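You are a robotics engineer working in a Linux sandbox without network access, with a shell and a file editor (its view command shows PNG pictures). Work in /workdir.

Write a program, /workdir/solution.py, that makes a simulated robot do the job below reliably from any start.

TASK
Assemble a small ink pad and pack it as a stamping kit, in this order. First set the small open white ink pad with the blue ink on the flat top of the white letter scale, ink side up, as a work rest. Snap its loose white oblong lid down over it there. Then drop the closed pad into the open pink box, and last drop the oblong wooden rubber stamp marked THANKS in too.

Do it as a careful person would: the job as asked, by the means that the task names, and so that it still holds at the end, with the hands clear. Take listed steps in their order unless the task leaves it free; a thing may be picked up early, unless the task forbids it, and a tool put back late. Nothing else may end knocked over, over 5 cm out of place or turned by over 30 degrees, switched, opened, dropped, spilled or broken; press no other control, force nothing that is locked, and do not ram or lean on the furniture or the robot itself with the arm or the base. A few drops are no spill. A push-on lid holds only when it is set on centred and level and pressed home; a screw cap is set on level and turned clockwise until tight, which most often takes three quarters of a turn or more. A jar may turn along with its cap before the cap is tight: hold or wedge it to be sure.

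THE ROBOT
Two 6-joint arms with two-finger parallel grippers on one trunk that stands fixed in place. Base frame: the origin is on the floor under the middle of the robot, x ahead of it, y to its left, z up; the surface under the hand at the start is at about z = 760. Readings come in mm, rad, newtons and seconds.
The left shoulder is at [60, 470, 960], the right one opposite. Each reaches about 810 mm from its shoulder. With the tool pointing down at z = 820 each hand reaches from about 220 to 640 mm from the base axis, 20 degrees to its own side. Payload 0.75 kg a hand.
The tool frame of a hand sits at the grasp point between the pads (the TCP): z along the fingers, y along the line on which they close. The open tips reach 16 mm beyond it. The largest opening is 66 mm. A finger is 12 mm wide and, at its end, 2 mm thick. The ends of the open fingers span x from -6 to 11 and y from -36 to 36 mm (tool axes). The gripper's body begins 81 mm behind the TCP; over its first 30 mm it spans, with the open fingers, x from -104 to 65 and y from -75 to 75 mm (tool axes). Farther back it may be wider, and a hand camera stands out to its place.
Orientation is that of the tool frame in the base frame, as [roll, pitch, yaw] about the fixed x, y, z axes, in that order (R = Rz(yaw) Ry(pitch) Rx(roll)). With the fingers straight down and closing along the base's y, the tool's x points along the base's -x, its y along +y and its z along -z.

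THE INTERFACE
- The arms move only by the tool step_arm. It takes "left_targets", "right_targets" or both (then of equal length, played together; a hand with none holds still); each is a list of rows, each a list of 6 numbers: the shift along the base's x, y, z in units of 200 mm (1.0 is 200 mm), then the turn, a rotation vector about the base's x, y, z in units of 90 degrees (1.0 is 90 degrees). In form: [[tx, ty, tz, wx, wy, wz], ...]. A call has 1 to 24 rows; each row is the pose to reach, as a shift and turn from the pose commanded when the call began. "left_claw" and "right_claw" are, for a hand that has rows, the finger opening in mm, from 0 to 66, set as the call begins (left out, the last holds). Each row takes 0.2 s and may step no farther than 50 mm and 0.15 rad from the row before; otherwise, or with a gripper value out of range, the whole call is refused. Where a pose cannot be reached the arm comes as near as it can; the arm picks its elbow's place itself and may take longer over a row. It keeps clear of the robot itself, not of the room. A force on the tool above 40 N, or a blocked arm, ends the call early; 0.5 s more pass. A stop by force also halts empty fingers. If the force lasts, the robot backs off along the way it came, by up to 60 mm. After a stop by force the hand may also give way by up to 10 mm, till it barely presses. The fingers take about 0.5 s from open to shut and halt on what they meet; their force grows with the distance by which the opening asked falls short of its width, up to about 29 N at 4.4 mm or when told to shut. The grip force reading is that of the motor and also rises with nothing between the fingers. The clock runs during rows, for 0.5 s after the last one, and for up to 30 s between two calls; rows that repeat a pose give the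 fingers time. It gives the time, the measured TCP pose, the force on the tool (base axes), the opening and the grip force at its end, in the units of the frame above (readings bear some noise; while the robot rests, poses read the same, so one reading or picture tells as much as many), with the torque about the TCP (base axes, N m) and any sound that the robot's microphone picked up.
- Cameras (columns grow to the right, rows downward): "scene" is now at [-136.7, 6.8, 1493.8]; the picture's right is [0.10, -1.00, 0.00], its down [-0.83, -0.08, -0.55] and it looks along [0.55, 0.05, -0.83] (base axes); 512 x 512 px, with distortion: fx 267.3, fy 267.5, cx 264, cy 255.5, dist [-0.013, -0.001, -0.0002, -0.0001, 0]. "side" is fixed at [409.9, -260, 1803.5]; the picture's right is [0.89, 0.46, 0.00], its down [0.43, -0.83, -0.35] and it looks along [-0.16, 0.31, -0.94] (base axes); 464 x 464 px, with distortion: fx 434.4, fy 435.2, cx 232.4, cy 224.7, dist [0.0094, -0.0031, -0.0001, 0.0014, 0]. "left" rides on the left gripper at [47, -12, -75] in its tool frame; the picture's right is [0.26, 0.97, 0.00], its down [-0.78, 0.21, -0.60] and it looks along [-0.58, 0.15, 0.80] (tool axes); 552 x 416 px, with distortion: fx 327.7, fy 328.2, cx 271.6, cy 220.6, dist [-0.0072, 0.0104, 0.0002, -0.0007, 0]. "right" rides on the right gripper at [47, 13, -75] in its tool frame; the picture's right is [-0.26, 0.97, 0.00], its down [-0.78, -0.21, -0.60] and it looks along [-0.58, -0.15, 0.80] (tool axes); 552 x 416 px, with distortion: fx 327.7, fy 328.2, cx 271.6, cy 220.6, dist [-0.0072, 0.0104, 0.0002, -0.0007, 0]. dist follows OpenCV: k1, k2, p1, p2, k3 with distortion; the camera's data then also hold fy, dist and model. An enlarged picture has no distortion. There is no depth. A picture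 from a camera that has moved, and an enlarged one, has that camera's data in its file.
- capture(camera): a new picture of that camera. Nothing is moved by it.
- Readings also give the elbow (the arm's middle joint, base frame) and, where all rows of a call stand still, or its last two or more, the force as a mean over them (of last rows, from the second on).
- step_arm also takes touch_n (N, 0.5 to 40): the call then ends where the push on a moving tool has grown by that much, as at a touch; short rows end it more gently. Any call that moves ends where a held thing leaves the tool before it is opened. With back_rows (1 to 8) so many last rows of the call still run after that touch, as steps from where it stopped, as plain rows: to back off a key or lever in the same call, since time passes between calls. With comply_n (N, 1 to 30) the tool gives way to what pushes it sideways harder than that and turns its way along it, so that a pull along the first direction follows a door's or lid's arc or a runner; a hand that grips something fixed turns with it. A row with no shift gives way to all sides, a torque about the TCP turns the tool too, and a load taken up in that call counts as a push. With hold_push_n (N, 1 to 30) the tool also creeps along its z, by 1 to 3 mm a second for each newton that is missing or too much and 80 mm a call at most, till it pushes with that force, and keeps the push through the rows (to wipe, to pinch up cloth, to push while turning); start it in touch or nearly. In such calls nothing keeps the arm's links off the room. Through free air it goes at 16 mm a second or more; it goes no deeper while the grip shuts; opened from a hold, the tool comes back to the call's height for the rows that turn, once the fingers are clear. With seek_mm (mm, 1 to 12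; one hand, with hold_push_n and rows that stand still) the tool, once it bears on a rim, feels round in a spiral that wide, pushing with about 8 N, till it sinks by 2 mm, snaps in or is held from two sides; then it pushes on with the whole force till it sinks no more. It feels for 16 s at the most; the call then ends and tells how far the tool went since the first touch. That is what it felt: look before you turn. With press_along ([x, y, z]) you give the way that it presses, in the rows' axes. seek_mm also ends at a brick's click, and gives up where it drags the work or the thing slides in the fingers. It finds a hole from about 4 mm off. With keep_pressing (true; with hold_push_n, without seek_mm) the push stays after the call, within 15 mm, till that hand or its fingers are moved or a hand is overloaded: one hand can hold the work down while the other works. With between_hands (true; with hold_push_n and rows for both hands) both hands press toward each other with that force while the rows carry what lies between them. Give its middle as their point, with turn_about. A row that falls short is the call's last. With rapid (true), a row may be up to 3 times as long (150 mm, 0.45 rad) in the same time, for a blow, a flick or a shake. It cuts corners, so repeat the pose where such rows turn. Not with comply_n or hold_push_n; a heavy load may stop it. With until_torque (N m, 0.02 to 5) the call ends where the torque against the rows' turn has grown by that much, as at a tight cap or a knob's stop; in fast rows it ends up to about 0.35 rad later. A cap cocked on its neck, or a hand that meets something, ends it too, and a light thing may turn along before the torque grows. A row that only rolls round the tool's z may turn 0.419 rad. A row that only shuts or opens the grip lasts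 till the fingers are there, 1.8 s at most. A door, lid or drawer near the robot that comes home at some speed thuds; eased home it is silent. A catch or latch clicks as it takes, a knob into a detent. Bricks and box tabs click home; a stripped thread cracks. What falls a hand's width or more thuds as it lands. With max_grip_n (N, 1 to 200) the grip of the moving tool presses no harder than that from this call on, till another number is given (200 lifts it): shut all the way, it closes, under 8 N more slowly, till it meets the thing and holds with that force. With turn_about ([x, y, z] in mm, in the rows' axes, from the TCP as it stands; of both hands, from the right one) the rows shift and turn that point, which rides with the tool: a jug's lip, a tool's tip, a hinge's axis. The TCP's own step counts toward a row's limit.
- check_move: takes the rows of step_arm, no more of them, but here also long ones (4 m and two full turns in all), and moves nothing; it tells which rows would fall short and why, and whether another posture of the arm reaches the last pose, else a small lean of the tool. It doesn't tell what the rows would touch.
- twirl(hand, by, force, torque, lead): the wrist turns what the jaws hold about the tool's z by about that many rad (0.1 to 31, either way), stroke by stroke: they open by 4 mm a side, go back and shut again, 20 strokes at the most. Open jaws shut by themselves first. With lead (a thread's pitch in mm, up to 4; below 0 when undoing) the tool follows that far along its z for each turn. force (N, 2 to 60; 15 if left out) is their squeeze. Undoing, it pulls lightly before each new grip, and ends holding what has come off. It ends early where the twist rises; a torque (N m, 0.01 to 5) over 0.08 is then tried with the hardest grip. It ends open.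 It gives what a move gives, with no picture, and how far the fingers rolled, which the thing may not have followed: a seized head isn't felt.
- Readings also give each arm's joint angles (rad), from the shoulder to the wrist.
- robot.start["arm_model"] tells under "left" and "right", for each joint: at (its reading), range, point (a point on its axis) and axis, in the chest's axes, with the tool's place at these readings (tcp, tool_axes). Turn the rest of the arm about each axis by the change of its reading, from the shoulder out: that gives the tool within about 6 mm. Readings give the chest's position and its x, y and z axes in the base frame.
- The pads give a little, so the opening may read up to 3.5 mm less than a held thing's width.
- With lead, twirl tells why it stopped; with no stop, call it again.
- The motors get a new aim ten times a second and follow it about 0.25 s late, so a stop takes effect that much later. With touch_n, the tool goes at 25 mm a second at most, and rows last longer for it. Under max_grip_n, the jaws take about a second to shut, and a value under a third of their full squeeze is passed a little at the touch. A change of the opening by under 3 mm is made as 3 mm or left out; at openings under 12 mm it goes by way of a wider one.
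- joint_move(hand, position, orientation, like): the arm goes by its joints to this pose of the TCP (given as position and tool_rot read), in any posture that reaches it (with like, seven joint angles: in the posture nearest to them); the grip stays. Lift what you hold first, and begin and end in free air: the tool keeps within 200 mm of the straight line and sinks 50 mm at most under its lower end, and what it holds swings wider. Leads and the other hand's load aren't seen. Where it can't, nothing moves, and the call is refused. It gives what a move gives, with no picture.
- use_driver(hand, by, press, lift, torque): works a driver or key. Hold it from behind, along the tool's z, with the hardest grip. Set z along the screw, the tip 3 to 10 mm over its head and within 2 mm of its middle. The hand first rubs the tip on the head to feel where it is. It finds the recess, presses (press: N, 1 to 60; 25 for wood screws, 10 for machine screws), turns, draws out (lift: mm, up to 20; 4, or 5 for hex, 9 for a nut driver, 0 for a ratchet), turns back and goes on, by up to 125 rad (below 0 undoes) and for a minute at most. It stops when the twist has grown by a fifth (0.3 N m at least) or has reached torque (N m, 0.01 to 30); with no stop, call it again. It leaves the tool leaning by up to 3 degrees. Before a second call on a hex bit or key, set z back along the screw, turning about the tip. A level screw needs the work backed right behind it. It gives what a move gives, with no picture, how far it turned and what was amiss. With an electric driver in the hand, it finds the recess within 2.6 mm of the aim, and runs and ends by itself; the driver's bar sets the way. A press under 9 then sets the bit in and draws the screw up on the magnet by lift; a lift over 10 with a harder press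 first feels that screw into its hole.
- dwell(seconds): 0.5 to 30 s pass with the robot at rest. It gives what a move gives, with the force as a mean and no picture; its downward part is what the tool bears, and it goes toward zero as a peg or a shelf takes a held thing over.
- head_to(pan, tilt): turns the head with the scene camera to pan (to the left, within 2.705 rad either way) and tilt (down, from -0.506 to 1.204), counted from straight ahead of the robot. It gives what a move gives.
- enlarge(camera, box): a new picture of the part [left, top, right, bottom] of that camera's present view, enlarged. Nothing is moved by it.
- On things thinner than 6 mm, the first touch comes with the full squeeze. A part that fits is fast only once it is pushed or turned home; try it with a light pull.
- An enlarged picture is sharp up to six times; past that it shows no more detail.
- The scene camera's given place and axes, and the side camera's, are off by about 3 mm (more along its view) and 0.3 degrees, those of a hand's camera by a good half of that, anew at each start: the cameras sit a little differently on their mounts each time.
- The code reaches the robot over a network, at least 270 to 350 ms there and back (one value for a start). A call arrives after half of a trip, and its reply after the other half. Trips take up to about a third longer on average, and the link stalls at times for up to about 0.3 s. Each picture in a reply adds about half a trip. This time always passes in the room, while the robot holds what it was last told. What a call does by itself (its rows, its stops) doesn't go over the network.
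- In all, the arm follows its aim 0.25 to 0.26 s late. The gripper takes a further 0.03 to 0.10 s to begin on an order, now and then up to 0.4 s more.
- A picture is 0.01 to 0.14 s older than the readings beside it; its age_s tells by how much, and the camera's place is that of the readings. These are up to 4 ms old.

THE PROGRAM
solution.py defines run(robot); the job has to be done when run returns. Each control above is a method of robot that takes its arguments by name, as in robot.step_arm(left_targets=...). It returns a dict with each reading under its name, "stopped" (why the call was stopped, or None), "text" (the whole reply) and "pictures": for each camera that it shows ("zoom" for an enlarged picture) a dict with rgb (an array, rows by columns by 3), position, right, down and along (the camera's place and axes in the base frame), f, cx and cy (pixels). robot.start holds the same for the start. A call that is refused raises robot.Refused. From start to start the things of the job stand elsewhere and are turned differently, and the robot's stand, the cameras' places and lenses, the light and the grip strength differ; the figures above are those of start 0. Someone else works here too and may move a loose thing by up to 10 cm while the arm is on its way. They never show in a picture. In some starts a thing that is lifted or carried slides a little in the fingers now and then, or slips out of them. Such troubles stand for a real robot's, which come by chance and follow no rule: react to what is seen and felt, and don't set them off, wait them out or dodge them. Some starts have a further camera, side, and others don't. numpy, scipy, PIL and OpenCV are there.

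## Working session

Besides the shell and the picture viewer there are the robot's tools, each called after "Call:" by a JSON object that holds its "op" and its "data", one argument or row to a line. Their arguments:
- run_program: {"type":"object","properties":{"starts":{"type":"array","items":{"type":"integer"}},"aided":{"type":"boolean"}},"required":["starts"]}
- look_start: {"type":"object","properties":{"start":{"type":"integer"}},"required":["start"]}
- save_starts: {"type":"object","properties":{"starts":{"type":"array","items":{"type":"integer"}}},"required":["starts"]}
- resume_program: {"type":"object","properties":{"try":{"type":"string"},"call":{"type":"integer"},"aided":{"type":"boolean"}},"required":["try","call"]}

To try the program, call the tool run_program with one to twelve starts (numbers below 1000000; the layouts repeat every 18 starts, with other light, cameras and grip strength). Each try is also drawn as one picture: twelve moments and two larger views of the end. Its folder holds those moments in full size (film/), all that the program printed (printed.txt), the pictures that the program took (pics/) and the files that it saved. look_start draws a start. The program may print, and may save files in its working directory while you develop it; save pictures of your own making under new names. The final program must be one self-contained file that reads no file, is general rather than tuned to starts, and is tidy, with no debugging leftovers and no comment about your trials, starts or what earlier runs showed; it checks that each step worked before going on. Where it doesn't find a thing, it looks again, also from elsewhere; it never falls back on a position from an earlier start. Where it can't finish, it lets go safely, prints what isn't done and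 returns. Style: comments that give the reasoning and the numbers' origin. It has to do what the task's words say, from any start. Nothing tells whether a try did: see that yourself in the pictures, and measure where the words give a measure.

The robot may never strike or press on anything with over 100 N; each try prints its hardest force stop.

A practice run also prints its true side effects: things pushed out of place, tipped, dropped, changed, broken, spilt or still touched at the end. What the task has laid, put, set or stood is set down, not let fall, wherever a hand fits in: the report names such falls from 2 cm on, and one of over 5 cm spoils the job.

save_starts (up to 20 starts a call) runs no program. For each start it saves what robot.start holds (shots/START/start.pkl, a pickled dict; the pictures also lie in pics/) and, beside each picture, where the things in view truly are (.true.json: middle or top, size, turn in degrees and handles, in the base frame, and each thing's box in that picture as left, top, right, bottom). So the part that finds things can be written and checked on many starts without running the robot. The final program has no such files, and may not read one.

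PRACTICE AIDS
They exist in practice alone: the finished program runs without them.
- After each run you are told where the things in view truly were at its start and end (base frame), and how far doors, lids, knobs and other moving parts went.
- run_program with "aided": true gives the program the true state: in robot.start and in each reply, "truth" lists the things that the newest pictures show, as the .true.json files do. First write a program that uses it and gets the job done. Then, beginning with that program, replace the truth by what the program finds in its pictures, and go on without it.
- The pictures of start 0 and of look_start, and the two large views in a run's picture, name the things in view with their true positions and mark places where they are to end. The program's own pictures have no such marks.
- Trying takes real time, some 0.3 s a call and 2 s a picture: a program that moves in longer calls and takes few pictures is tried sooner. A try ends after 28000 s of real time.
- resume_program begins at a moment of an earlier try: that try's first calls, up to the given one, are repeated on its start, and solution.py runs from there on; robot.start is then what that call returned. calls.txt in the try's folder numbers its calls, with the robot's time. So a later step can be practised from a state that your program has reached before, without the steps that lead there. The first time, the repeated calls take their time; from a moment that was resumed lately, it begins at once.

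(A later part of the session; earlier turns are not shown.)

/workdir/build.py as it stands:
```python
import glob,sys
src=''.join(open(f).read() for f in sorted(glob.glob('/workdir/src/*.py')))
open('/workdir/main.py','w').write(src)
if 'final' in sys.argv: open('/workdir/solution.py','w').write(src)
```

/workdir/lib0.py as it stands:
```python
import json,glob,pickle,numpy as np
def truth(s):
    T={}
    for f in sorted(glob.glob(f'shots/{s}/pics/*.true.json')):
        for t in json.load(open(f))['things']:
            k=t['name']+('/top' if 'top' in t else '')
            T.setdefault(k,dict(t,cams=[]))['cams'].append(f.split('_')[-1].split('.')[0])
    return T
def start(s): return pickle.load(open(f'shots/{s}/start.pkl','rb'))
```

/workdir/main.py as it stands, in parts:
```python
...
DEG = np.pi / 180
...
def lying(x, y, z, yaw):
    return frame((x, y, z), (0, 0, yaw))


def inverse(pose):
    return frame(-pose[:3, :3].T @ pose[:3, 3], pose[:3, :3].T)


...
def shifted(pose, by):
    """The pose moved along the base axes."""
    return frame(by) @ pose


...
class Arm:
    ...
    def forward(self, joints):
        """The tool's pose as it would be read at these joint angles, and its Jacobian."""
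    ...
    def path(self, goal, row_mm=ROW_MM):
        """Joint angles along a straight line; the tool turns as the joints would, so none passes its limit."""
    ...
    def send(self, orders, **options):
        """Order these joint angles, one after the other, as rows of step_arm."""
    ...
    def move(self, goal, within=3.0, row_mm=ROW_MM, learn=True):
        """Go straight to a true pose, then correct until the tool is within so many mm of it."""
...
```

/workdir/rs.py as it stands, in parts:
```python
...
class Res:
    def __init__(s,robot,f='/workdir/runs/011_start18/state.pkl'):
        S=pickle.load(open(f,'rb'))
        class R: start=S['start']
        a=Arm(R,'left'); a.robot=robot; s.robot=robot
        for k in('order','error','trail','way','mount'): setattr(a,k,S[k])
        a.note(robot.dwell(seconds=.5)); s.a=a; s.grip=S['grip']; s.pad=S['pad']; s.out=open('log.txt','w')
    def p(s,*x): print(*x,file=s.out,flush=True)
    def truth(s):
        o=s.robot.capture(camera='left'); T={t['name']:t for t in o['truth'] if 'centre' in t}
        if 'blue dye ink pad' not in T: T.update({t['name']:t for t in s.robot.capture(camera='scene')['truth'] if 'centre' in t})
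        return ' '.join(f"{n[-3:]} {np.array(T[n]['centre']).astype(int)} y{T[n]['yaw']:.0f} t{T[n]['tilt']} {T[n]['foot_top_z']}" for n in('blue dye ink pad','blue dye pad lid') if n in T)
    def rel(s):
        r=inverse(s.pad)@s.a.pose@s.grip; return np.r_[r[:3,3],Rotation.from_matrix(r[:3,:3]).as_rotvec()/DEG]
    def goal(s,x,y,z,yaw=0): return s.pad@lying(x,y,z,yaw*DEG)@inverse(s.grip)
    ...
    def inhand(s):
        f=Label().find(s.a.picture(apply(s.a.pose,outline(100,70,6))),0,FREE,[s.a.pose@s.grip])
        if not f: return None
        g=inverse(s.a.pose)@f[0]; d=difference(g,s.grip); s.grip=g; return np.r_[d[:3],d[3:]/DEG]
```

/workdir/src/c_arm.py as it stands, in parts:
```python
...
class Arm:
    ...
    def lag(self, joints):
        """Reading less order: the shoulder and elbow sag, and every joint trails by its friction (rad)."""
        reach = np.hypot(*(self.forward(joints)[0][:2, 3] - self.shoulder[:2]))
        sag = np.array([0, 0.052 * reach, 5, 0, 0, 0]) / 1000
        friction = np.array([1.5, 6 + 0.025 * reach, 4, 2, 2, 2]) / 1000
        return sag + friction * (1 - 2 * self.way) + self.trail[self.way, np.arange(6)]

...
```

Call:
{"op": "resume_program", "data": {
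  "try": "011_start18",
  "call": 62,
  "aided": true
}}

```text
start 18: the program ran to its end; ended at 126 s after 25 calls; force stops 0; side effects: dye blue is still touched; dye blue/cap is still touched; picture: runs/013_start18/film.png
truly, at the start (base frame, mm): blue dye ink pad middle [345.0, 450.0, 767.0], turned -101.0 degrees; letter scale pan top [388.0, 170.0, 778.0], turned -90.0 degrees; gift box top [378.0, -95.0, 764.0], turned -136.0 degrees; wooden stamp middle [376.0, -282.0, 772.0], turned 102.0 degrees; gift box middle [378.0, -95.0, 808.0], turned -136.0 degrees; letter scale middle [370.0, 170.0, 769.0], turned -90.0 degrees; letter scale tare button middle [284.0, 115.0, 779.0], slid to -0.0 (shut 0.0, open 2.0); blue dye pad lid middle [460.0, 40.0, 766.0], turned -90.0 degrees; leaf folder flap middle [657.0, 239.0, 769.0], turned to -0.0 degrees (shut 0.0, open 178.0); pink dye pad lid middle [589.0, -207.0, 778.0], turned -66.0 degrees; leaf embossing folder middle [657.0, 239.0, 767.0], turned -59.0 degrees; pink dye ink pad middle [589.0, -207.0, 773.0], turned -66.0 degrees; orange card flap middle [635.0, -75.0, 768.0], turned to -0.0 degrees (shut 0.0, open 178.0)
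truly, at the end (base frame, mm): blue dye ink pad middle [388.0, 164.0, 808.0], turned -130.0 degrees; letter scale pan top [388.0, 170.0, 778.0], turned -90.0 degrees; gift box top [378.0, -95.0, 764.0], turned -136.0 degrees; wooden stamp middle [376.0, -282.0, 772.0], turned 102.0 degrees; blue dye pad lid middle [388.0, 164.0, 814.0], turned -130.0 degrees; letter scale middle [370.0, 170.0, 769.0], turned -90.0 degrees; letter scale tare button middle [284.0, 115.0, 779.0], slid to -0.0 (shut 0.0, open 2.0); gift box middle [378.0, -95.0, 808.0], turned -136.0 degrees; leaf folder flap middle [657.0, 239.0, 769.0], turned to -0.0 degrees (shut 0.0, open 178.0); leaf embossing folder middle [657.0, 239.0, 767.0], turned -59.0 degrees; flower folder flap middle [689.0, 204.0, 774.0], turned to -0.0 degrees (shut 0.0, open 178.0); flower embossing folder middle [689.0, 204.0, 772.0], turned -68.0 degrees; dragonfly greeting card front middle [696.0, 49.0, 771.0], turned to -0.0 degrees (shut 0.0, open 178.0); dragonfly greeting card middle [696.0, 49.0, 769.0], turned -85.0 degrees; leaf folder sleeve middle [684.0, 255.0, 768.0], turned -59.0 degrees; orange card flap middle [635.0, -75.0, 768.0], turned to -0.0 degrees (shut 0.0, open 178.0)
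truly, parts that move: letter scale tare button slides from 0 (shut) to 2 (open) mm: -0 at the start, -0 to -0 on the way, -0 at the end; leaf folder flap turns from 0 (shut) to 178 (open) degrees: -0 at the start, -0 to -0 on the way, -0 at the end; orange card flap turns from 0 (shut) to 178 (open) degrees: -0 at the start, -0 to -0 on the way, -0 at the end; flower folder flap turns from 0 (shut) to 178 (open) degrees: -0 at the start, -0 to -0 on the way, -0 at the end; dragonfly greeting card front turns from 0 (shut) to 178 (open) degrees: -0 at the start, -0 to -0 on the way, -0 at the end
```

```bash
cd /workdir && cat $(ls -d runs/* | tail -1)/log.txt
```

```text
at -0.6 -2.7 [-1.1 -2.4 17.8  0.2  0.3 -0.5] pad [390 165 785] y-130 t0 [778.0, 791.0] lid [389 165 802] y-130 t1 [795.0, 808.0]
   14 [ 1.3 -2.6 15.2  0.1 -0.4 -0.2] [1.7, -2.0, 6.3] []
   11 [ 1.5 -2.7 12.7  0.1 -0.3 -0.1] [1.0, -0.6, 5.3] []
   9 [ 1.4 -2.5 10.5  0.1 -0.3 -0.1] [2.3, -1.7, 5.7] []
   7 [ 1.4 -2.8  8.7  0.1 -0.3 -0.1] [1.4, 0.0, 5.4] []
   5 [ 2.1 -2.9  7.3  0.  -0.5 -0.1] [3.6, -2.5, 7.4] []
   pad [391 163 785] y-130 t0 [778.0, 791.0] lid [391 163 791] y-130 t0 [785.0, 797.0]
[ 0.  45.2 26.1  0.7  3.6 -0. ]
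F 4 [ 2.1 -3.   6.8 -0.3 -0.6 -0.1] [-2.1 -0.   2.4  8.  -4.9 -7.2] [3.03, -3.52, 9.79] [0.11, 0.11, 0.03] [] 37.8
F 8 [ 1.3 -2.8  5.9 -0.1 -0.5  0.1] [-0.7  1.2  3.9  1.5 -5.1  3.3] [1.73, -1.26, 11.42] [-0.15, 0.01, 0.0] [] 37.8
F 12 [ 1.  -2.9  5.8 -0.3 -0.5  0.2] [-1.8  0.5  5.6  6.  -6.3  0.6] [3.32, -2.66, 14.12] [-0.3, -0.41, 0.01] [] 37.8
F 16 [ 0.5 -3.1  5.7 -0.6 -0.3  0.3] [-4.2  0.3  5.9 15.9 -4.9 -6.7] [8.04, -6.84, 18.27] [-0.13, -0.37, -0.05] [] 37.8
F 20 [ 0.1 -3.2  5.6 -0.5 -0.3  0.3] [-3.  -0.4  7.8 12.5 -5.8 -3.7] [9.63, -7.34, 20.39] [-0.47, -0.34, 0.03] [] 37.8
F 24 [-1.5 -3.4  5.6 -0.7  0.   0.6] [-3.5 -1.6  9.  16.4  0.2 -0.7] [6.56, -5.56, 23.72] [-0.48, -0.48, -0.04] [] 37.8
F 28 [-2.2 -3.4  5.5 -0.7  0.1  0.6] [-3.4 -2.2 10.1 16.6  1.6 -0.8] [10.85, -9.27, 28.1] [-0.28, -0.32, 0.03] [] 37.8
   pad [388 165 784] y-129 t0 [778.0, 791.0] lid [388 165 790] y-129 t0 [784.0, 796.0] [-0.2  0.  -0.6 -0.4 -0.5  0.1]
[-1.8 -3.1  6.3  0.1 -0.5  0.2]
   pad [388 164 807] y-130 t0 [801.0, 814.0] lid [388 164 813] y-130 t0 [807.0, 819.0] [-0.   0.   0.  -0.1 -0.   0. ]
```

```bash
cd /workdir
cat > solution.py <<'E'
import sys; sys.path.insert(0,'/workdir')
from rs import *
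def run(robot):
    r=Res(robot); a=r.a; K=np.array([43,265,227,10,37,10.4]); keys=set(a.reply)
    def extra(): return [l for l in a.reply['text'].split('\n') if not l.startswith(('left','right','time','chest','head'))],set(a.reply)-keys
    def padtrue():
        T={t['name']:t for t in robot.capture(camera='left')['truth'] if 'centre' in t}
        return inverse(lying(0,0,0,-40*DEG))[:2,:2]@(np.array(T['blue dye pad lid']['centre'])-T['blue dye ink pad']['centre'])[:2]
    for ox,oy,yaw in ((0,0,9),(0,3.2,0),(3.5,0,0),(0,0,5),(0,2,0),(0,0,0)):
        a.move(r.goal(-.6,-2.7,18),within=1); d=padtrue(); c=r.rel()[:2]-d; x,y=c+(ox,oy)
        a.move(r.goal(x,y,16,yaw),within=.8)
        for z in (13,10,7,5):
            a.move(r.goal(x,y,z,yaw),learn=False)
            if r.rel()[2]-z>3: break
        r.p('OFFSET',ox,oy,yaw,r.rel()-np.r_[c,0,0,0,0],padtrue(),r.truth())
        o=a.order; p,J=a.forward(a.joints); tau=J[:3].T@[0,0,-1e-3]
        for f in (8,16,22):
            a.send([o+tau*f/K]*3); r.p('  F',f,r.rel()-np.r_[c,0,0,0,0],a.reply['left_mean force'],extra())
        r.p('  ',padtrue(),r.truth(),r.inhand())
        a.send([o]*3); a.move(shifted(a.pose,(0,0,16)),learn=False); t=r.truth(); r.p('  up',t)
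        if '[778.0' not in t.split('lid')[0]: break
E
```

```text
(no output)
```

Call:
{"op": "resume_program", "data": {
  "try": "011_start18",
  "call": 62,
  "aided": true
}}

```text
start 18: the program ran to its end; ended at 228 s after 122 calls; force stops 0; side effects: dye blue is still touched; dye blue/cap is still touched; picture: runs/014_start18/film.png
truly, at the start (base frame, mm): blue dye ink pad middle [345.0, 450.0, 767.0], turned -101.0 degrees; letter scale pan top [388.0, 170.0, 778.0], turned -90.0 degrees; gift box top [378.0, -95.0, 764.0], turned -136.0 degrees; wooden stamp middle [376.0, -282.0, 772.0], turned 102.0 degrees; gift box middle [378.0, -95.0, 808.0], turned -136.0 degrees; letter scale middle [370.0, 170.0, 769.0], turned -90.0 degrees; letter scale tare button middle [284.0, 115.0, 779.0], slid to -0.0 (shut 0.0, open 2.0); blue dye pad lid middle [460.0, 40.0, 766.0], turned -90.0 degrees; leaf folder flap middle [657.0, 239.0, 769.0], turned to -0.0 degrees (shut 0.0, open 178.0); pink dye pad lid middle [589.0, -207.0, 778.0], turned -66.0 degrees; leaf embossing folder middle [657.0, 239.0, 767.0], turned -59.0 degrees; pink dye ink pad middle [589.0, -207.0, 773.0], turned -66.0 degrees; orange card flap middle [635.0, -75.0, 768.0], turned to -0.0 degrees (shut 0.0, open 178.0)
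truly, at the end (base frame, mm): blue dye ink pad middle [388.0, 169.0, 802.0], turned -130.0 degrees; letter scale pan top [388.0, 170.0, 778.0], turned -90.0 degrees; gift box top [378.0, -95.0, 764.0], turned -136.0 degrees; wooden stamp middle [376.0, -282.0, 772.0], turned 102.0 degrees; blue dye pad lid middle [387.0, 170.0, 812.0], turned -130.0 degrees; letter scale middle [370.0, 170.0, 769.0], turned -90.0 degrees; letter scale tare button middle [284.0, 115.0, 779.0], slid to -0.0 (shut 0.0, open 2.0); gift box middle [378.0, -95.0, 808.0], turned -136.0 degrees; leaf folder flap middle [657.0, 239.0, 769.0], turned to -0.0 degrees (shut 0.0, open 178.0); leaf embossing folder middle [657.0, 239.0, 767.0], turned -59.0 degrees; flower folder flap middle [689.0, 204.0, 774.0], turned to -0.0 degrees (shut 0.0, open 178.0); flower embossing folder middle [689.0, 204.0, 772.0], turned -68.0 degrees; leaf folder sleeve middle [684.0, 255.0, 768.0], turned -59.0 degrees; dragonfly greeting card front middle [696.0, 49.0, 771.0], turned to -0.0 degrees (shut 0.0, open 178.0); dragonfly greeting card middle [696.0, 49.0, 769.0], turned -85.0 degrees; orange card flap middle [635.0, -75.0, 768.0], turned to -0.0 degrees (shut 0.0, open 178.0)
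truly, parts that move: letter scale tare button slides from 0 (shut) to 2 (open) mm: -0 at the start, -0 to -0 on the way, -0 at the end; leaf folder flap turns from 0 (shut) to 178 (open) degrees: -0 at the start, -0 to -0 on the way, -0 at the end; orange card flap turns from 0 (shut) to 178 (open) degrees: -0 at the start, -0 to -0 on the way, -0 at the end; flower folder flap turns from 0 (shut) to 178 (open) degrees: -0 at the start, -0 to -0 on the way, -0 at the end; dragonfly greeting card front turns from 0 (shut) to 178 (open) degrees: -0 at the start, -0 to -0 on the way, -0 at the end
```

```bash
cd /workdir && cat $(ls -d runs/* | tail -1)/log.txt
```

```text
OFFSET 0 0 9 [ 2.5  0.3 12.7 -0.  -0.7  8.8] [2.2 0.5] pad [390 165 784] y-130 t0 [778.0, 791.0] lid [392 164 797] y-121 t0 [791.0, 803.0]
  F 8 [ 2.5 -0.1 12.2 -0.6 -0.7  9.3] [5.24, -4.33, 18.36] ([], {"left joints allow a turn about the tool's z of"})
  F 16 [ 1.4 -0.4 12.3 -0.7 -0.5  9.6] [3.2, -0.7, 22.13] ([], {"left joints allow a turn about the tool's z of"})
  F 22 [ 0.5 -1.  11.9 -1.  -0.3  9.8] [6.94, -4.5, 27.9] ([], {"left joints allow a turn about the tool's z of"})
   [ 1.4 -0.1] pad [389 165 784] y-130 t0 [778.0, 791.0] lid [389 164 796] y-120 t0 [790.0, 802.0] [-0.2  0.1 -0.6 -0.7 -0.2  0.1]
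  up pad [389 166 785] y-130 t0 [778.0, 791.0] lid [391 163 814] y-121 t1 [808.0, 821.0]
OFFSET 0 3.2 0 [ 2.1  3.3 12.3  0.  -0.7 -0.1] [-0.3  5. ] pad [390 164 784] y-130 t0 [778.0, 791.0] lid [393 167 797] y-130 t1 [790.0, 803.0]
  F 8 [ 2.1  3.1 11.8 -0.3 -0.7  0.4] [0.34, -0.06, 14.41] ([], {"left joints allow a turn about the tool's z of"})
  F 16 [-0.1  3.3 10.4 -0.5 -0.4  1. ] [3.77, -2.74, 20.24] ([], {"left joints allow a turn about the tool's z of"})
  F 22 [-2.5  3.1  9.  -0.6  0.   1. ] [6.55, -5.61, 25.1] ([], {"left joints allow a turn about the tool's z of"})
   [-2.3  5.9] pad [386 167 784] y-130 t0 [778.0, 791.0] lid [387 172 795] y-129 t6 [787.0, 802.0] None
  up pad [387 167 785] y-130 t0 [778.0, 791.0] lid [388 171 813] y-129 t6 [805.0, 821.0]
OFFSET 3.5 0 0 [ 5.5  0.7  7.8  0.1 -0.3  0. ] [5.8 0.9] pad [387 167 785] y-130 t0 [778.0, 791.0] lid [392 164 797] y-130 t4 [789.0, 805.0]
  F 8 [ 5.2  0.5  5.9  0.  -0.1  0.1] [-0.05, 0.22, 11.14] ([], {"left joints allow a turn about the tool's z of"})
  F 16 [ 4.8  0.4  5.6 -0.2 -0.   0.4] [2.35, -1.74, 16.11] ([], {"left joints allow a turn about the tool's z of"})
  F 22 [ 3.2 -0.1  5.5 -0.6  0.4  0.8] [3.06, -1.28, 21.55] ([], {"left joints allow a turn about the tool's z of"})
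   [5.  0.3] pad [385 168 784] y-130 t0 [778.0, 791.0] lid [389 165 794] y-128 t7 [784.0, 805.0] None
  up pad [386 167 785] y-130 t0 [778.0, 791.0] lid [392 163 812] y-129 t6 [802.0, 821.0]
OFFSET 0 0 5 [ 1.6  0.4  8.5  0.  -0.4  5.2] [1.5 1.3] pad [386 167 785] y-130 t0 [778.0, 791.0] lid [388 167 798] y-124 t6 [788.0, 807.0]
  F 8 [ 0.5  0.4  6.1 -0.2 -0.2  5.3] [5.81, -5.63, 13.91] ([], {"left joints allow a turn about the tool's z of"})
  F 16 [ 0.3  0.3  6.1 -0.4 -0.2  5.3] [5.5, -4.24, 17.63] ([], {"left joints allow a turn about the tool's z of"})
  F 22 [-0.2  0.4  6.  -0.3 -0.1  5.4] [8.42, -5.63, 23.71] ([], {"left joints allow a turn about the tool's z of"})
   [0.8 0.6] pad [385 168 784] y-130 t0 [778.0, 791.0] lid [386 168 795] y-124 t4 [788.0, 803.0] None
  up pad [385 168 785] y-130 t0 [778.0, 791.0] lid [388 167 812] y-125 t3 [805.0, 820.0]
OFFSET 0 2 0 [0.2 1.9 6.1 0.  0.2 0.1] [0.2 2.8] pad [385 167 785] y-130 t0 [778.0, 791.0] lid [387 169 796] y-130 t3 [789.0, 803.0]
  F 8 [-0.   2.1  5.6 -0.2  0.2  0.5] [2.26, -2.12, 9.99] ([], {"left joints allow a turn about the tool's z of"})
  F 16 [-0.2  1.7  5.2 -0.4  0.   0.6] [9.26, -7.59, 19.91] ([], {"left joints allow a turn about the tool's z of"})
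  F 22 [-0.8  1.6  5.1 -0.5  0.1  0.7] [6.42, -4.68, 22.44] ([], {"left joints allow a turn about the tool's z of"})
   [0.2 2.8] pad [384 168 784] y-130 t0 [778.0, 791.0] lid [386 170 795] y-129 t4 [788.0, 802.0] None
  up pad [384 169 785] y-131 t0 [778.0, 791.0] lid [388 169 813] y-130 t3 [806.0, 820.0]
OFFSET 0 0 0 [ 1.5  0.8  6.1  0.  -0.3 -0.1] [-1.4  0.1] pad [387 168 785] y-130 t0 [778.0, 791.0] lid [386 169 796] y-130 t3 [788.0, 804.0]
  F 8 [ 2.1  1.4  5.7  0.1 -0.3  0.2] [-3.29, 2.83, 9.44] ([], {"left joints allow a turn about the tool's z of"})
  F 16 [ 1.6  1.5  5.5  0.1 -0.2  0.3] [3.69, -2.83, 15.84] ([], {"left joints allow a turn about the tool's z of"})
  F 22 [ 1.   1.4  5.6 -0.1 -0.1  0.2] [3.34, -2.77, 20.73] ([], {"left joints allow a turn about the tool's z of"})
   [-2.8  0.2] pad [387 169 784] y-130 t0 [778.0, 791.0] lid [385 170 795] y-129 t4 [788.0, 803.0] None
  up pad [388 169 801] y-130 t1 [794.0, 808.0] lid [386 170 812] y-130 t3 [805.0, 820.0]
```

```bash
cd /workdir && python3 - <<'E'
s=open('solution.py').read()
s=s.replace("((0,0,9),(0,3.2,0),(3.5,0,0),(0,0,5),(0,2,0),(0,0,0))","((2.5,2.5,0),(0,0,6),(0,2.5,0),(-3,0,0),(0,0,4),(0,1.5,0),(0,0,0))")
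s=s.replace("        o=a.order;","        if r.rel()[2]>9: a.move(shifted(a.pose,(0,0,8)),learn=False); continue\n        o=a.order;").replace(",extra())",",extra()[0])")
open('solution.py','w').write(s)
s=open('src/c_arm.py').read()
s=s.replace("[0, 0.052 * reach, 5, 0, 0, 0]","[0, 0.052 * reach, 4, 0, 2, 0]").replace("[1.5, 6 + 0.025 * reach, 4, 2, 2, 2]","[2.5, 6 + 0.025 * reach, 5, 2.5, 2.2, 6]")
open('src/c_arm.py','w').write(s)
s=open('rs.py').read()
s=s.replace("'error','trail','way'","'error','way'")
open('rs.py','w').write(s)
E
python3 build.py
```

```text
(no output)
```

Call:
{"op": "resume_program", "data": {
  "try": "011_start18",
  "call": 62,
  "aided": true
}}

```text
start 18: the program ran to its end; ended at 148 s after 47 calls; force stops 0; side effects: dye blue/cap is still touched; picture: runs/015_start18/film.png
truly, at the start (base frame, mm): blue dye ink pad middle [345.0, 450.0, 767.0], turned -101.0 degrees; letter scale pan top [388.0, 170.0, 778.0], turned -90.0 degrees; gift box top [378.0, -95.0, 764.0], turned -136.0 degrees; wooden stamp middle [376.0, -282.0, 772.0], turned 102.0 degrees; gift box middle [378.0, -95.0, 808.0], turned -136.0 degrees; letter scale middle [370.0, 170.0, 769.0], turned -90.0 degrees; letter scale tare button middle [284.0, 115.0, 779.0], slid to -0.0 (shut 0.0, open 2.0); blue dye pad lid middle [460.0, 40.0, 766.0], turned -90.0 degrees; leaf folder flap middle [657.0, 239.0, 769.0], turned to -0.0 degrees (shut 0.0, open 178.0); pink dye pad lid middle [589.0, -207.0, 778.0], turned -66.0 degrees; leaf embossing folder middle [657.0, 239.0, 767.0], turned -59.0 degrees; pink dye ink pad middle [589.0, -207.0, 773.0], turned -66.0 degrees; orange card flap middle [635.0, -75.0, 768.0], turned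 to -0.0 degrees (shut 0.0, open 178.0)
truly, at the end (base frame, mm): blue dye ink pad middle [393.0, 165.0, 800.0], turned -130.0 degrees; letter scale pan top [388.0, 170.0, 778.0], turned -90.0 degrees; gift box top [378.0, -95.0, 764.0], turned -136.0 degrees; wooden stamp middle [376.0, -282.0, 772.0], turned 102.0 degrees; blue dye pad lid middle [393.0, 165.0, 805.0], turned -130.0 degrees; letter scale middle [370.0, 170.0, 769.0], turned -90.0 degrees; letter scale tare button middle [284.0, 115.0, 779.0], slid to -0.0 (shut 0.0, open 2.0); gift box middle [378.0, -95.0, 808.0], turned -136.0 degrees; leaf folder flap middle [657.0, 239.0, 769.0], turned to -0.0 degrees (shut 0.0, open 178.0); leaf embossing folder middle [657.0, 239.0, 767.0], turned -59.0 degrees; flower folder flap middle [689.0, 204.0, 774.0], turned to -0.0 degrees (shut 0.0, open 178.0); flower embossing folder middle [689.0, 204.0, 772.0], turned -68.0 degrees; dragonfly greeting card front middle [696.0, 49.0, 771.0], turned to -0.0 degrees (shut 0.0, open 178.0); dragonfly greeting card middle [696.0, 49.0, 769.0], turned -85.0 degrees; leaf folder sleeve middle [684.0, 255.0, 768.0], turned -59.0 degrees; orange card flap middle [635.0, -75.0, 768.0], turned to -0.0 degrees (shut 0.0, open 178.0)
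truly, parts that move: letter scale tare button slides from 0 (shut) to 2 (open) mm: -0 at the start, -0 to -0 on the way, -0 at the end; leaf folder flap turns from 0 (shut) to 178 (open) degrees: -0 at the start, -0 to -0 on the way, -0 at the end; orange card flap turns from 0 (shut) to 178 (open) degrees: -0 at the start, -0 to -0 on the way, -0 at the end; flower folder flap turns from 0 (shut) to 178 (open) degrees: -0 at the start, -0 to -0 on the way, -0 at the end; dragonfly greeting card front turns from 0 (shut) to 178 (open) degrees: -0 at the start, -0 to -0 on the way, -0 at the end
```

```bash
cd /workdir && cat $(ls -d runs/* | tail -1)/log.txt
```

```text
OFFSET 2.5 2.5 0 [ 4.7  2.  12.3 -0.2 -0.5  0.1] [3.1 2.6] pad [391 164 784] y-130 t0 [778.0, 791.0] lid [395 164 797] y-130 t0 [790.0, 803.0]
OFFSET 0 0 6 [ 2.7  0.2 12.1  0.1 -0.6  6.1] [-2.1  0.9] pad [393 162 784] y-130 t0 [778.0, 791.0] lid [392 164 796] y-124 t1 [790.0, 803.0]
OFFSET 0 2.5 0 [ 1.1  2.9  7.2 -0.1 -0.2  0.4] [0.9 2.1] pad [393 163 785] y-130 t0 [778.0, 791.0] lid [395 164 791] y-129 t0 [785.0, 797.0]
  F 8 [ 0.7  2.2  6.3 -0.4 -0.2  0.4] [1.25, -2.13, 10.77] ['heard: snap']
  F 16 [ 0.   1.7  6.1 -0.3 -0.1  0.2] [3.75, -4.0, 17.87] []
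  F 22 [-0.5  1.8  6.  -0.4  0.1  0.3] [9.3, -8.72, 23.97] []
   [-0.8 -0.6] pad [392 164 784] y-130 t0 [778.0, 791.0] lid [392 164 790] y-129 t0 [784.0, 796.0] [-0.1  0.  -0.3 -0.2 -0.5  0.1]
  up pad [393 165 799] y-130 t0 [793.0, 806.0] lid [393 165 805] y-130 t0 [799.0, 811.0]
```

```bash
cd /workdir
python3 - <<'E'
from lib0 import *
for s in range(18):
    T=truth(s); st=np.array(T['wooden stamp']['centre'][:2]); tl=[(n,np.array(t['centre'][:2])) for n,t in T.items() if 'blending' in n and 'centre' in t]
    print(s,st,T['wooden stamp']['yaw'],[(int(np.linalg.norm(c-st))) for n,c in tl],T['gift box']['centre'][:2],T['gift box']['yaw'],T['letter scale']['centre'][:2])
E
```

```text
0 [ 376. -282.] 102.0 [] [378.0, -95.0] -136.0 [370.0, 170.0]
1 [ 471. -322.] 165.0 [] [420.0, -128.0] 177.0 [370.0, 170.0]
2 [ 316. -297.] -44.0 [] [407.0, -111.0] 93.0 [370.0, 170.0]
3 [ 377. -333.] -110.0 [] [446.0, -120.0] 85.0 [420.0, 170.0]
4 [ 445. -427.] 87.0 [117] [420.0, -216.0] 75.0 [370.0, 120.0]
5 [ 254. -243.] -172.0 [325] [353.0, -64.0] 175.0 [370.0, 170.0]
6 [ 346. -316.] -121.0 [217] [328.0, -99.0] 82.0 [370.0, 170.0]
7 [ 336. -317.] -28.0 [] [376.0, -42.0] -47.0 [370.0, 220.0]
8 [ 331. -362.] 61.0 [229] [321.0, -55.0] -94.0 [370.0, 170.0]
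9 [ 383. -307.] -98.0 [183] [336.0, -76.0] 173.0 [370.0, 170.0]
10 [ 318. -232.] 111.0 [] [310.0, -80.0] -104.0 [370.0, 170.0]
11 [ 444. -258.] 98.0 [] [388.0, -90.0] 27.0 [370.0, 170.0]
12 [ 359. -415.] 163.0 [201] [414.0, -174.0] -156.0 [370.0, 120.0]
13 [ 474. -232.] 163.0 [] [321.0, -65.0] 161.0 [370.0, 170.0]
14 [ 489. -312.] 43.0 [] [347.0, -18.0] -15.0 [420.0, 170.0]
15 [ 531. -221.] 87.0 [155] [356.0, -116.0] -76.0 [420.0, 170.0]
16 [ 420. -328.] -102.0 [142] [313.0, -69.0] 20.0 [370.0, 170.0]
17 [ 371. -331.] -69.0 [190] [289.0, -127.0] 93.0 [370.0, 170.0]
```

```bash
cd /workdir && ls && cat build.py && cat src/a_geometry.py && cat src/c_arm.py
```

```text
__pycache__
ba.py
ba2.py
build.py
dev.py
dims.py
ds.py
exp1.py
fing.py
kin.py
lib0.py
main.py
o1.txt
o2.txt
pics
rs.py
runs
sheet.py
shots
solution.py
src
start0
t1.py
t2.py
t3.py
t4.py
tvis.py
import glob,sys
src=''.join(open(f).read() for f in sorted(glob.glob('/workdir/src/*.py')))
open('/workdir/main.py','w').write(src)
if 'final' in sys.argv: open('/workdir/solution.py','w').write(src)
import itertools

import cv2
import numpy as np
from scipy.ndimage import gaussian_filter1d, map_coordinates
from scipy.optimize import least_squares
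from scipy.spatial.transform import Rotation

# ---------------------------------------------------------------------------
# Poses are 4 x 4 matrices in mm. A thing's frame has its origin in the middle
# of its underside, x along its length and z up.
# ---------------------------------------------------------------------------

TABLE_Z = 760.0                      # from the robot's description
DEG = np.pi / 180


def frame(shift=(0, 0, 0), turn=(0, 0, 0)):
    """The pose with this shift and this rotation vector or matrix."""
    pose = np.eye(4)
    turn = np.asarray(turn, float)
    pose[:3, :3] = turn if turn.ndim == 2 else cv2.Rodrigues(turn)[0]
    pose[:3, 3] = shift
    return pose


def lying(x, y, z, yaw):
    return frame((x, y, z), (0, 0, yaw))


def inverse(pose):
    return frame(-pose[:3, :3].T @ pose[:3, 3], pose[:3, :3].T)


def apply(pose, points):
    return np.asarray(points, float) @ pose[:3, :3].T + pose[:3, 3]


def shifted(pose, by):
    """The pose moved along the base axes."""
    return frame(by) @ pose


def difference(a, b):
    """Shift and rotation vector, in base axes, that take pose b to pose a."""
    return np.r_[a[:3, 3] - b[:3, 3], Rotation.from_matrix(a[:3, :3] @ b[:3, :3].T).as_rotvec()]


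def nudged(pose, step):
    """The counterpart of difference: nudged(b, difference(a, b)) is a."""
    return frame(pose[:3, 3] + step[:3], frame(turn=step[3:])[:3, :3] @ pose[:3, :3])


def yaw_of(pose):
    return np.arctan2(pose[1, 0], pose[0, 0])


def tilt_of(pose):
    return np.arccos(np.clip(pose[2, 2], -1, 1))


def levelled(pose):
    return lying(*pose[:3, 3], yaw_of(pose))


def apart(a, b):
    """Distance of two poses as seen from above."""
    return np.hypot(*(a[:2, 3] - b[:2, 3]))


def outline(length, width, z, radius=0.0, middle=(0, 0)):
    """Points round a level rectangle with rounded corners, counter-clockwise."""
    points = []
    for quarter, (sx, sy) in enumerate([(1, 1), (-1, 1), (-1, -1), (1, -1)]):
        for angle in (quarter + np.linspace(0, 1, 4 if radius else 1)) * np.pi / 2:
            points.append((middle[0] + sx * (length / 2 - radius) + radius * np.cos(angle),
                           middle[1] + sy * (width / 2 - radius) + radius * np.sin(angle), z))
    return np.array(points)


# ---------------------------------------------------------------------------
# Moving: the joints are soft and stick, and their readings are off. Each arm
# learns how far it trails its orders and, from its camera, where it truly is.
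# ---------------------------------------------------------------------------

class Setback(Exception):
    """A step did not work; the robot looks again and retries."""


def photograph(robot, camera, view=None, points=None):
    """A new picture, enlarged round the points if given; view is a whole one with the camera's present pose."""
    if points is None:
        return Picture(robot.capture(camera=camera)["pictures"][camera])
    pixels = view.project(points)
    low, high = pixels.min(axis=0), pixels.max(axis=0)
    half = view.size / 2 * np.clip(np.max((high - low) / view.size), 1 / 6, 1)       # sharp up to six times
    middle = np.clip((low + high) / 2, half, view.size - half)
    box = [int(round(edge)) for edge in np.r_[middle - half, middle + half]]
    return Picture(robot.enlarge(camera=camera, box=box)["pictures"]["zoom"])


class Arm:
    JOINTS = [0, 1, 3, 4, 5, 6]      # the third of the seven readings is a dummy
    ROW_MM, ROW_RAD = 25.0, 0.08     # leaves room in a row for taking up the friction

    def __init__(self, robot, side):
        self.robot, self.side = robot, side
        model = robot.start["arm_model"][side]
        chest = frame(robot.start["chest position"], np.transpose(robot.start["chest axes"]))
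        self.model_joints = np.array(model["at"])[self.JOINTS]
        self.model_tool = chest @ frame(model["tcp"], Rotation.from_matrix(np.transpose(model["tool_axes"])).as_matrix())
        self.limits = np.array(model["range"])[self.JOINTS].T
        self.pivots = apply(chest, np.array(model["point"])[self.JOINTS])
        self.axes = np.array(model["axis"])[self.JOINTS] @ chest[:3, :3].T
        self.axes /= np.linalg.norm(self.axes, axis=1)[:, None]
        self.shoulder = self.pivots[1]
        self.error = np.zeros(6)                 # true tool pose less the one read, as last seen
        self.trail = np.zeros((2, 6))            # learnt part of the lag, for joints going down and up
        self.way = np.ones(6, int)               # 1 where a joint last went up, else 0
        self.note(robot.start)
        self.order = self.joints                 # the joint angles last ordered
        self.view = Picture(robot.start["pictures"][side])
        self.mount = inverse(self.read) @ self.view.pose
        self.mount_checked = False
        self.held, self.grip = None, None        # the thing in the hand, and its pose in the tool's frame

    def note(self, reply):
        value = lambda name: np.array(reply[f"{self.side}_{name}"], float)
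        self.reply = reply
        self.read = frame(value("position"), Rotation.from_euler("xyz", value("tool_rot")).as_matrix())
        self.joints = self.solve(self.read, value("joint angles")[self.JOINTS])      # finer than their readings
        self.opening = float(value("gripper_width"))

    @property
    def pose(self):
        return nudged(self.read, self.error)

    def forward(self, joints):
        """The tool's pose as it would be read at these joint angles, and its Jacobian."""
        moved, axes, pivots = np.eye(4), [], []
        for axis, pivot, angle in zip(self.axes, self.pivots, joints - self.model_joints):
            axes.append(moved[:3, :3] @ axis)
            pivots.append(apply(moved, pivot))
            turn = cv2.Rodrigues(axis * angle)[0]
            moved = moved @ frame(pivot - turn @ pivot, turn)
        pose = moved @ self.model_tool
        return pose, np.c_[np.cross(axes, pose[:3, 3] - pivots), axes].T

    def solve(self, read, joints):
        """The joint angles near the given ones at which this pose is read, or None."""
        weights = np.repeat([1, 200], 3)         # the hand is 200 mm long
        for _ in range(40):
            pose, jacobian = self.forward(joints)
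            miss = weights * difference(read, pose)
            if np.abs(miss).max() < 0.01:
                return joints
            slopes = weights[:, None] * jacobian
            step = np.linalg.solve(slopes.T @ slopes + np.eye(6), slopes.T @ miss)
            joints = joints + step * min(1, 0.4 / np.abs(step).max())
        return None

    def posture(self, pose):
        """Joint angles for a true pose, elbow up and fingers down; None if out of range."""
        read = nudged(pose, -self.error)
        waist = -np.arctan2(*(read[:2, 3] - self.shoulder[:2])[::-1])
        joints = np.array([waist, 0.5, 1.5, 0, 1.15, 0])
        for _ in range(2):                       # the last joint's angle is found apart: it may be half a turn away
            rest = self.forward(joints)[0][:3, :3].T @ read[:3, :3]
            joints[5] -= np.arctan2(rest[1, 0], rest[0, 0])
        joints = self.solve(read, joints)
        if joints is None:
            return None
        joints[5] = (joints[5] + np.pi) % (2 * np.pi) - np.pi
        return joints if np.all((joints > self.limits[0] + 0.04) & (joints < self.limits[1] - 0.04)) else None

    def stretch(self, pose):
        """Distance from the shoulder to the wrist, which lies 200 mm behind the TCP."""
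        return np.linalg.norm(apply(pose, (0, 0, -200)) - self.shoulder)

    def path(self, goal, row_mm=ROW_MM):
        """Joint angles along a straight line; the tool turns as the joints would, so none passes its limit."""
        end = self.posture(goal)
        if end is None:
            raise Setback(f"the {self.side} hand cannot reach {goal[:3, 3].round()}")
        start, line = self.read[:3, 3], nudged(goal, -self.error)[:3, 3] - self.read[:3, 3]
        count = int(max(np.linalg.norm(line) / row_mm, np.abs(end - self.joints).sum() / 1.3 / self.ROW_RAD)) + 1
        path = []
        for part in np.arange(1, count + 1) / count:
            between = self.joints + part * (end - self.joints)
            exact = self.solve(frame(start + part * line, self.forward(between)[0][:3, :3]), between)
            path.append(between if exact is None else exact)
        return path

    def lag(self, joints):
        """Reading less order: the shoulder and elbow sag, and every joint trails by its friction (rad)."""
        reach = np.hypot(*(self.forward(joints)[0][:2, 3] - self.shoulder[:2]))
        sag = np.array([0, 0.052 * reach, 4, 0, 2, 0]) / 1000
        friction = np.array([2.5, 6 + 0.025 * reach, 5, 2.5, 2.2, 6]) / 1000
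        return sag + friction * (1 - 2 * self.way) + self.trail[self.way, np.arange(6)]

    def send(self, orders, **options):
        """Order these joint angles, one after the other, as rows of step_arm."""
        while orders:
            start = self.forward(self.order)[0]
            rows = [difference(self.forward(order)[0], start) / np.repeat([200, np.pi / 2], 3) for order in orders[:22]]
            self.order, orders = orders[len(rows) - 1], orders[len(rows):]
            self.note(self.robot.step_arm(**{f"{self.side}_targets": [row.tolist() for row in rows]}, **options))
            if self.reply["stopped"]:
                self.order = self.joints - self.lag(self.joints)
                raise Setback(f"the {self.side} hand stopped: {self.reply['stopped']}")

    def move(self, goal, within=3.0, row_mm=ROW_MM, learn=True):
        """Go straight to a true pose, then correct until the tool is within so many mm of it."""
        for _ in range(4):
            orders, last = [], self.joints
            for joints in self.path(goal, row_mm):
                self.way = np.where(np.abs(joints - last) > 0.001, joints > last, self.way).astype(int)
                orders.append(joints - self.lag(joints))
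                last = joints
            self.send(orders + orders[-1:])
            if not learn:
                return
            self.trail[self.way, np.arange(6)] += np.clip(0.8 * (self.joints - last), -0.01, 0.01)
            self.trail = np.clip(self.trail, -0.02, 0.02)
            if np.linalg.norm(difference(goal, self.pose)[:3]) < within:
                return

    def jump(self, goal):
        """Go by joint_move, in free air. Unlike step_arm it orders a known pose."""
        order = self.posture(goal)
        pose = self.forward(order)[0]
        self.note(self.robot.joint_move(hand=self.side, position=pose[:3, 3].tolist(), like=np.insert(order, 2, 0).tolist(),
                                        orientation=Rotation.from_matrix(pose[:3, :3]).as_euler("xyz").tolist()))
        self.order = order

    def fingers(self, opening):
        self.send([self.order] * 3, **{f"{self.side}_claw": float(opening)})

    def picture(self, points=None):
        self.view.pose = self.pose @ self.mount
        picture = photograph(self.robot, self.side, self.view, points)
        picture.pose = self.view.pose
        return picture

    def check_mount(self):
        """The camera sits some mm off its given place; the fingertips in its picture tell by how much."""
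        if not self.mount_checked:
            fits = Fingers(self.opening).find(self.picture(), None, np.repeat([5, 0.003], 3), [self.pose])
            if fits:
                self.mount, self.mount_checked = inverse(fits[0]) @ self.pose @ self.mount, True
```

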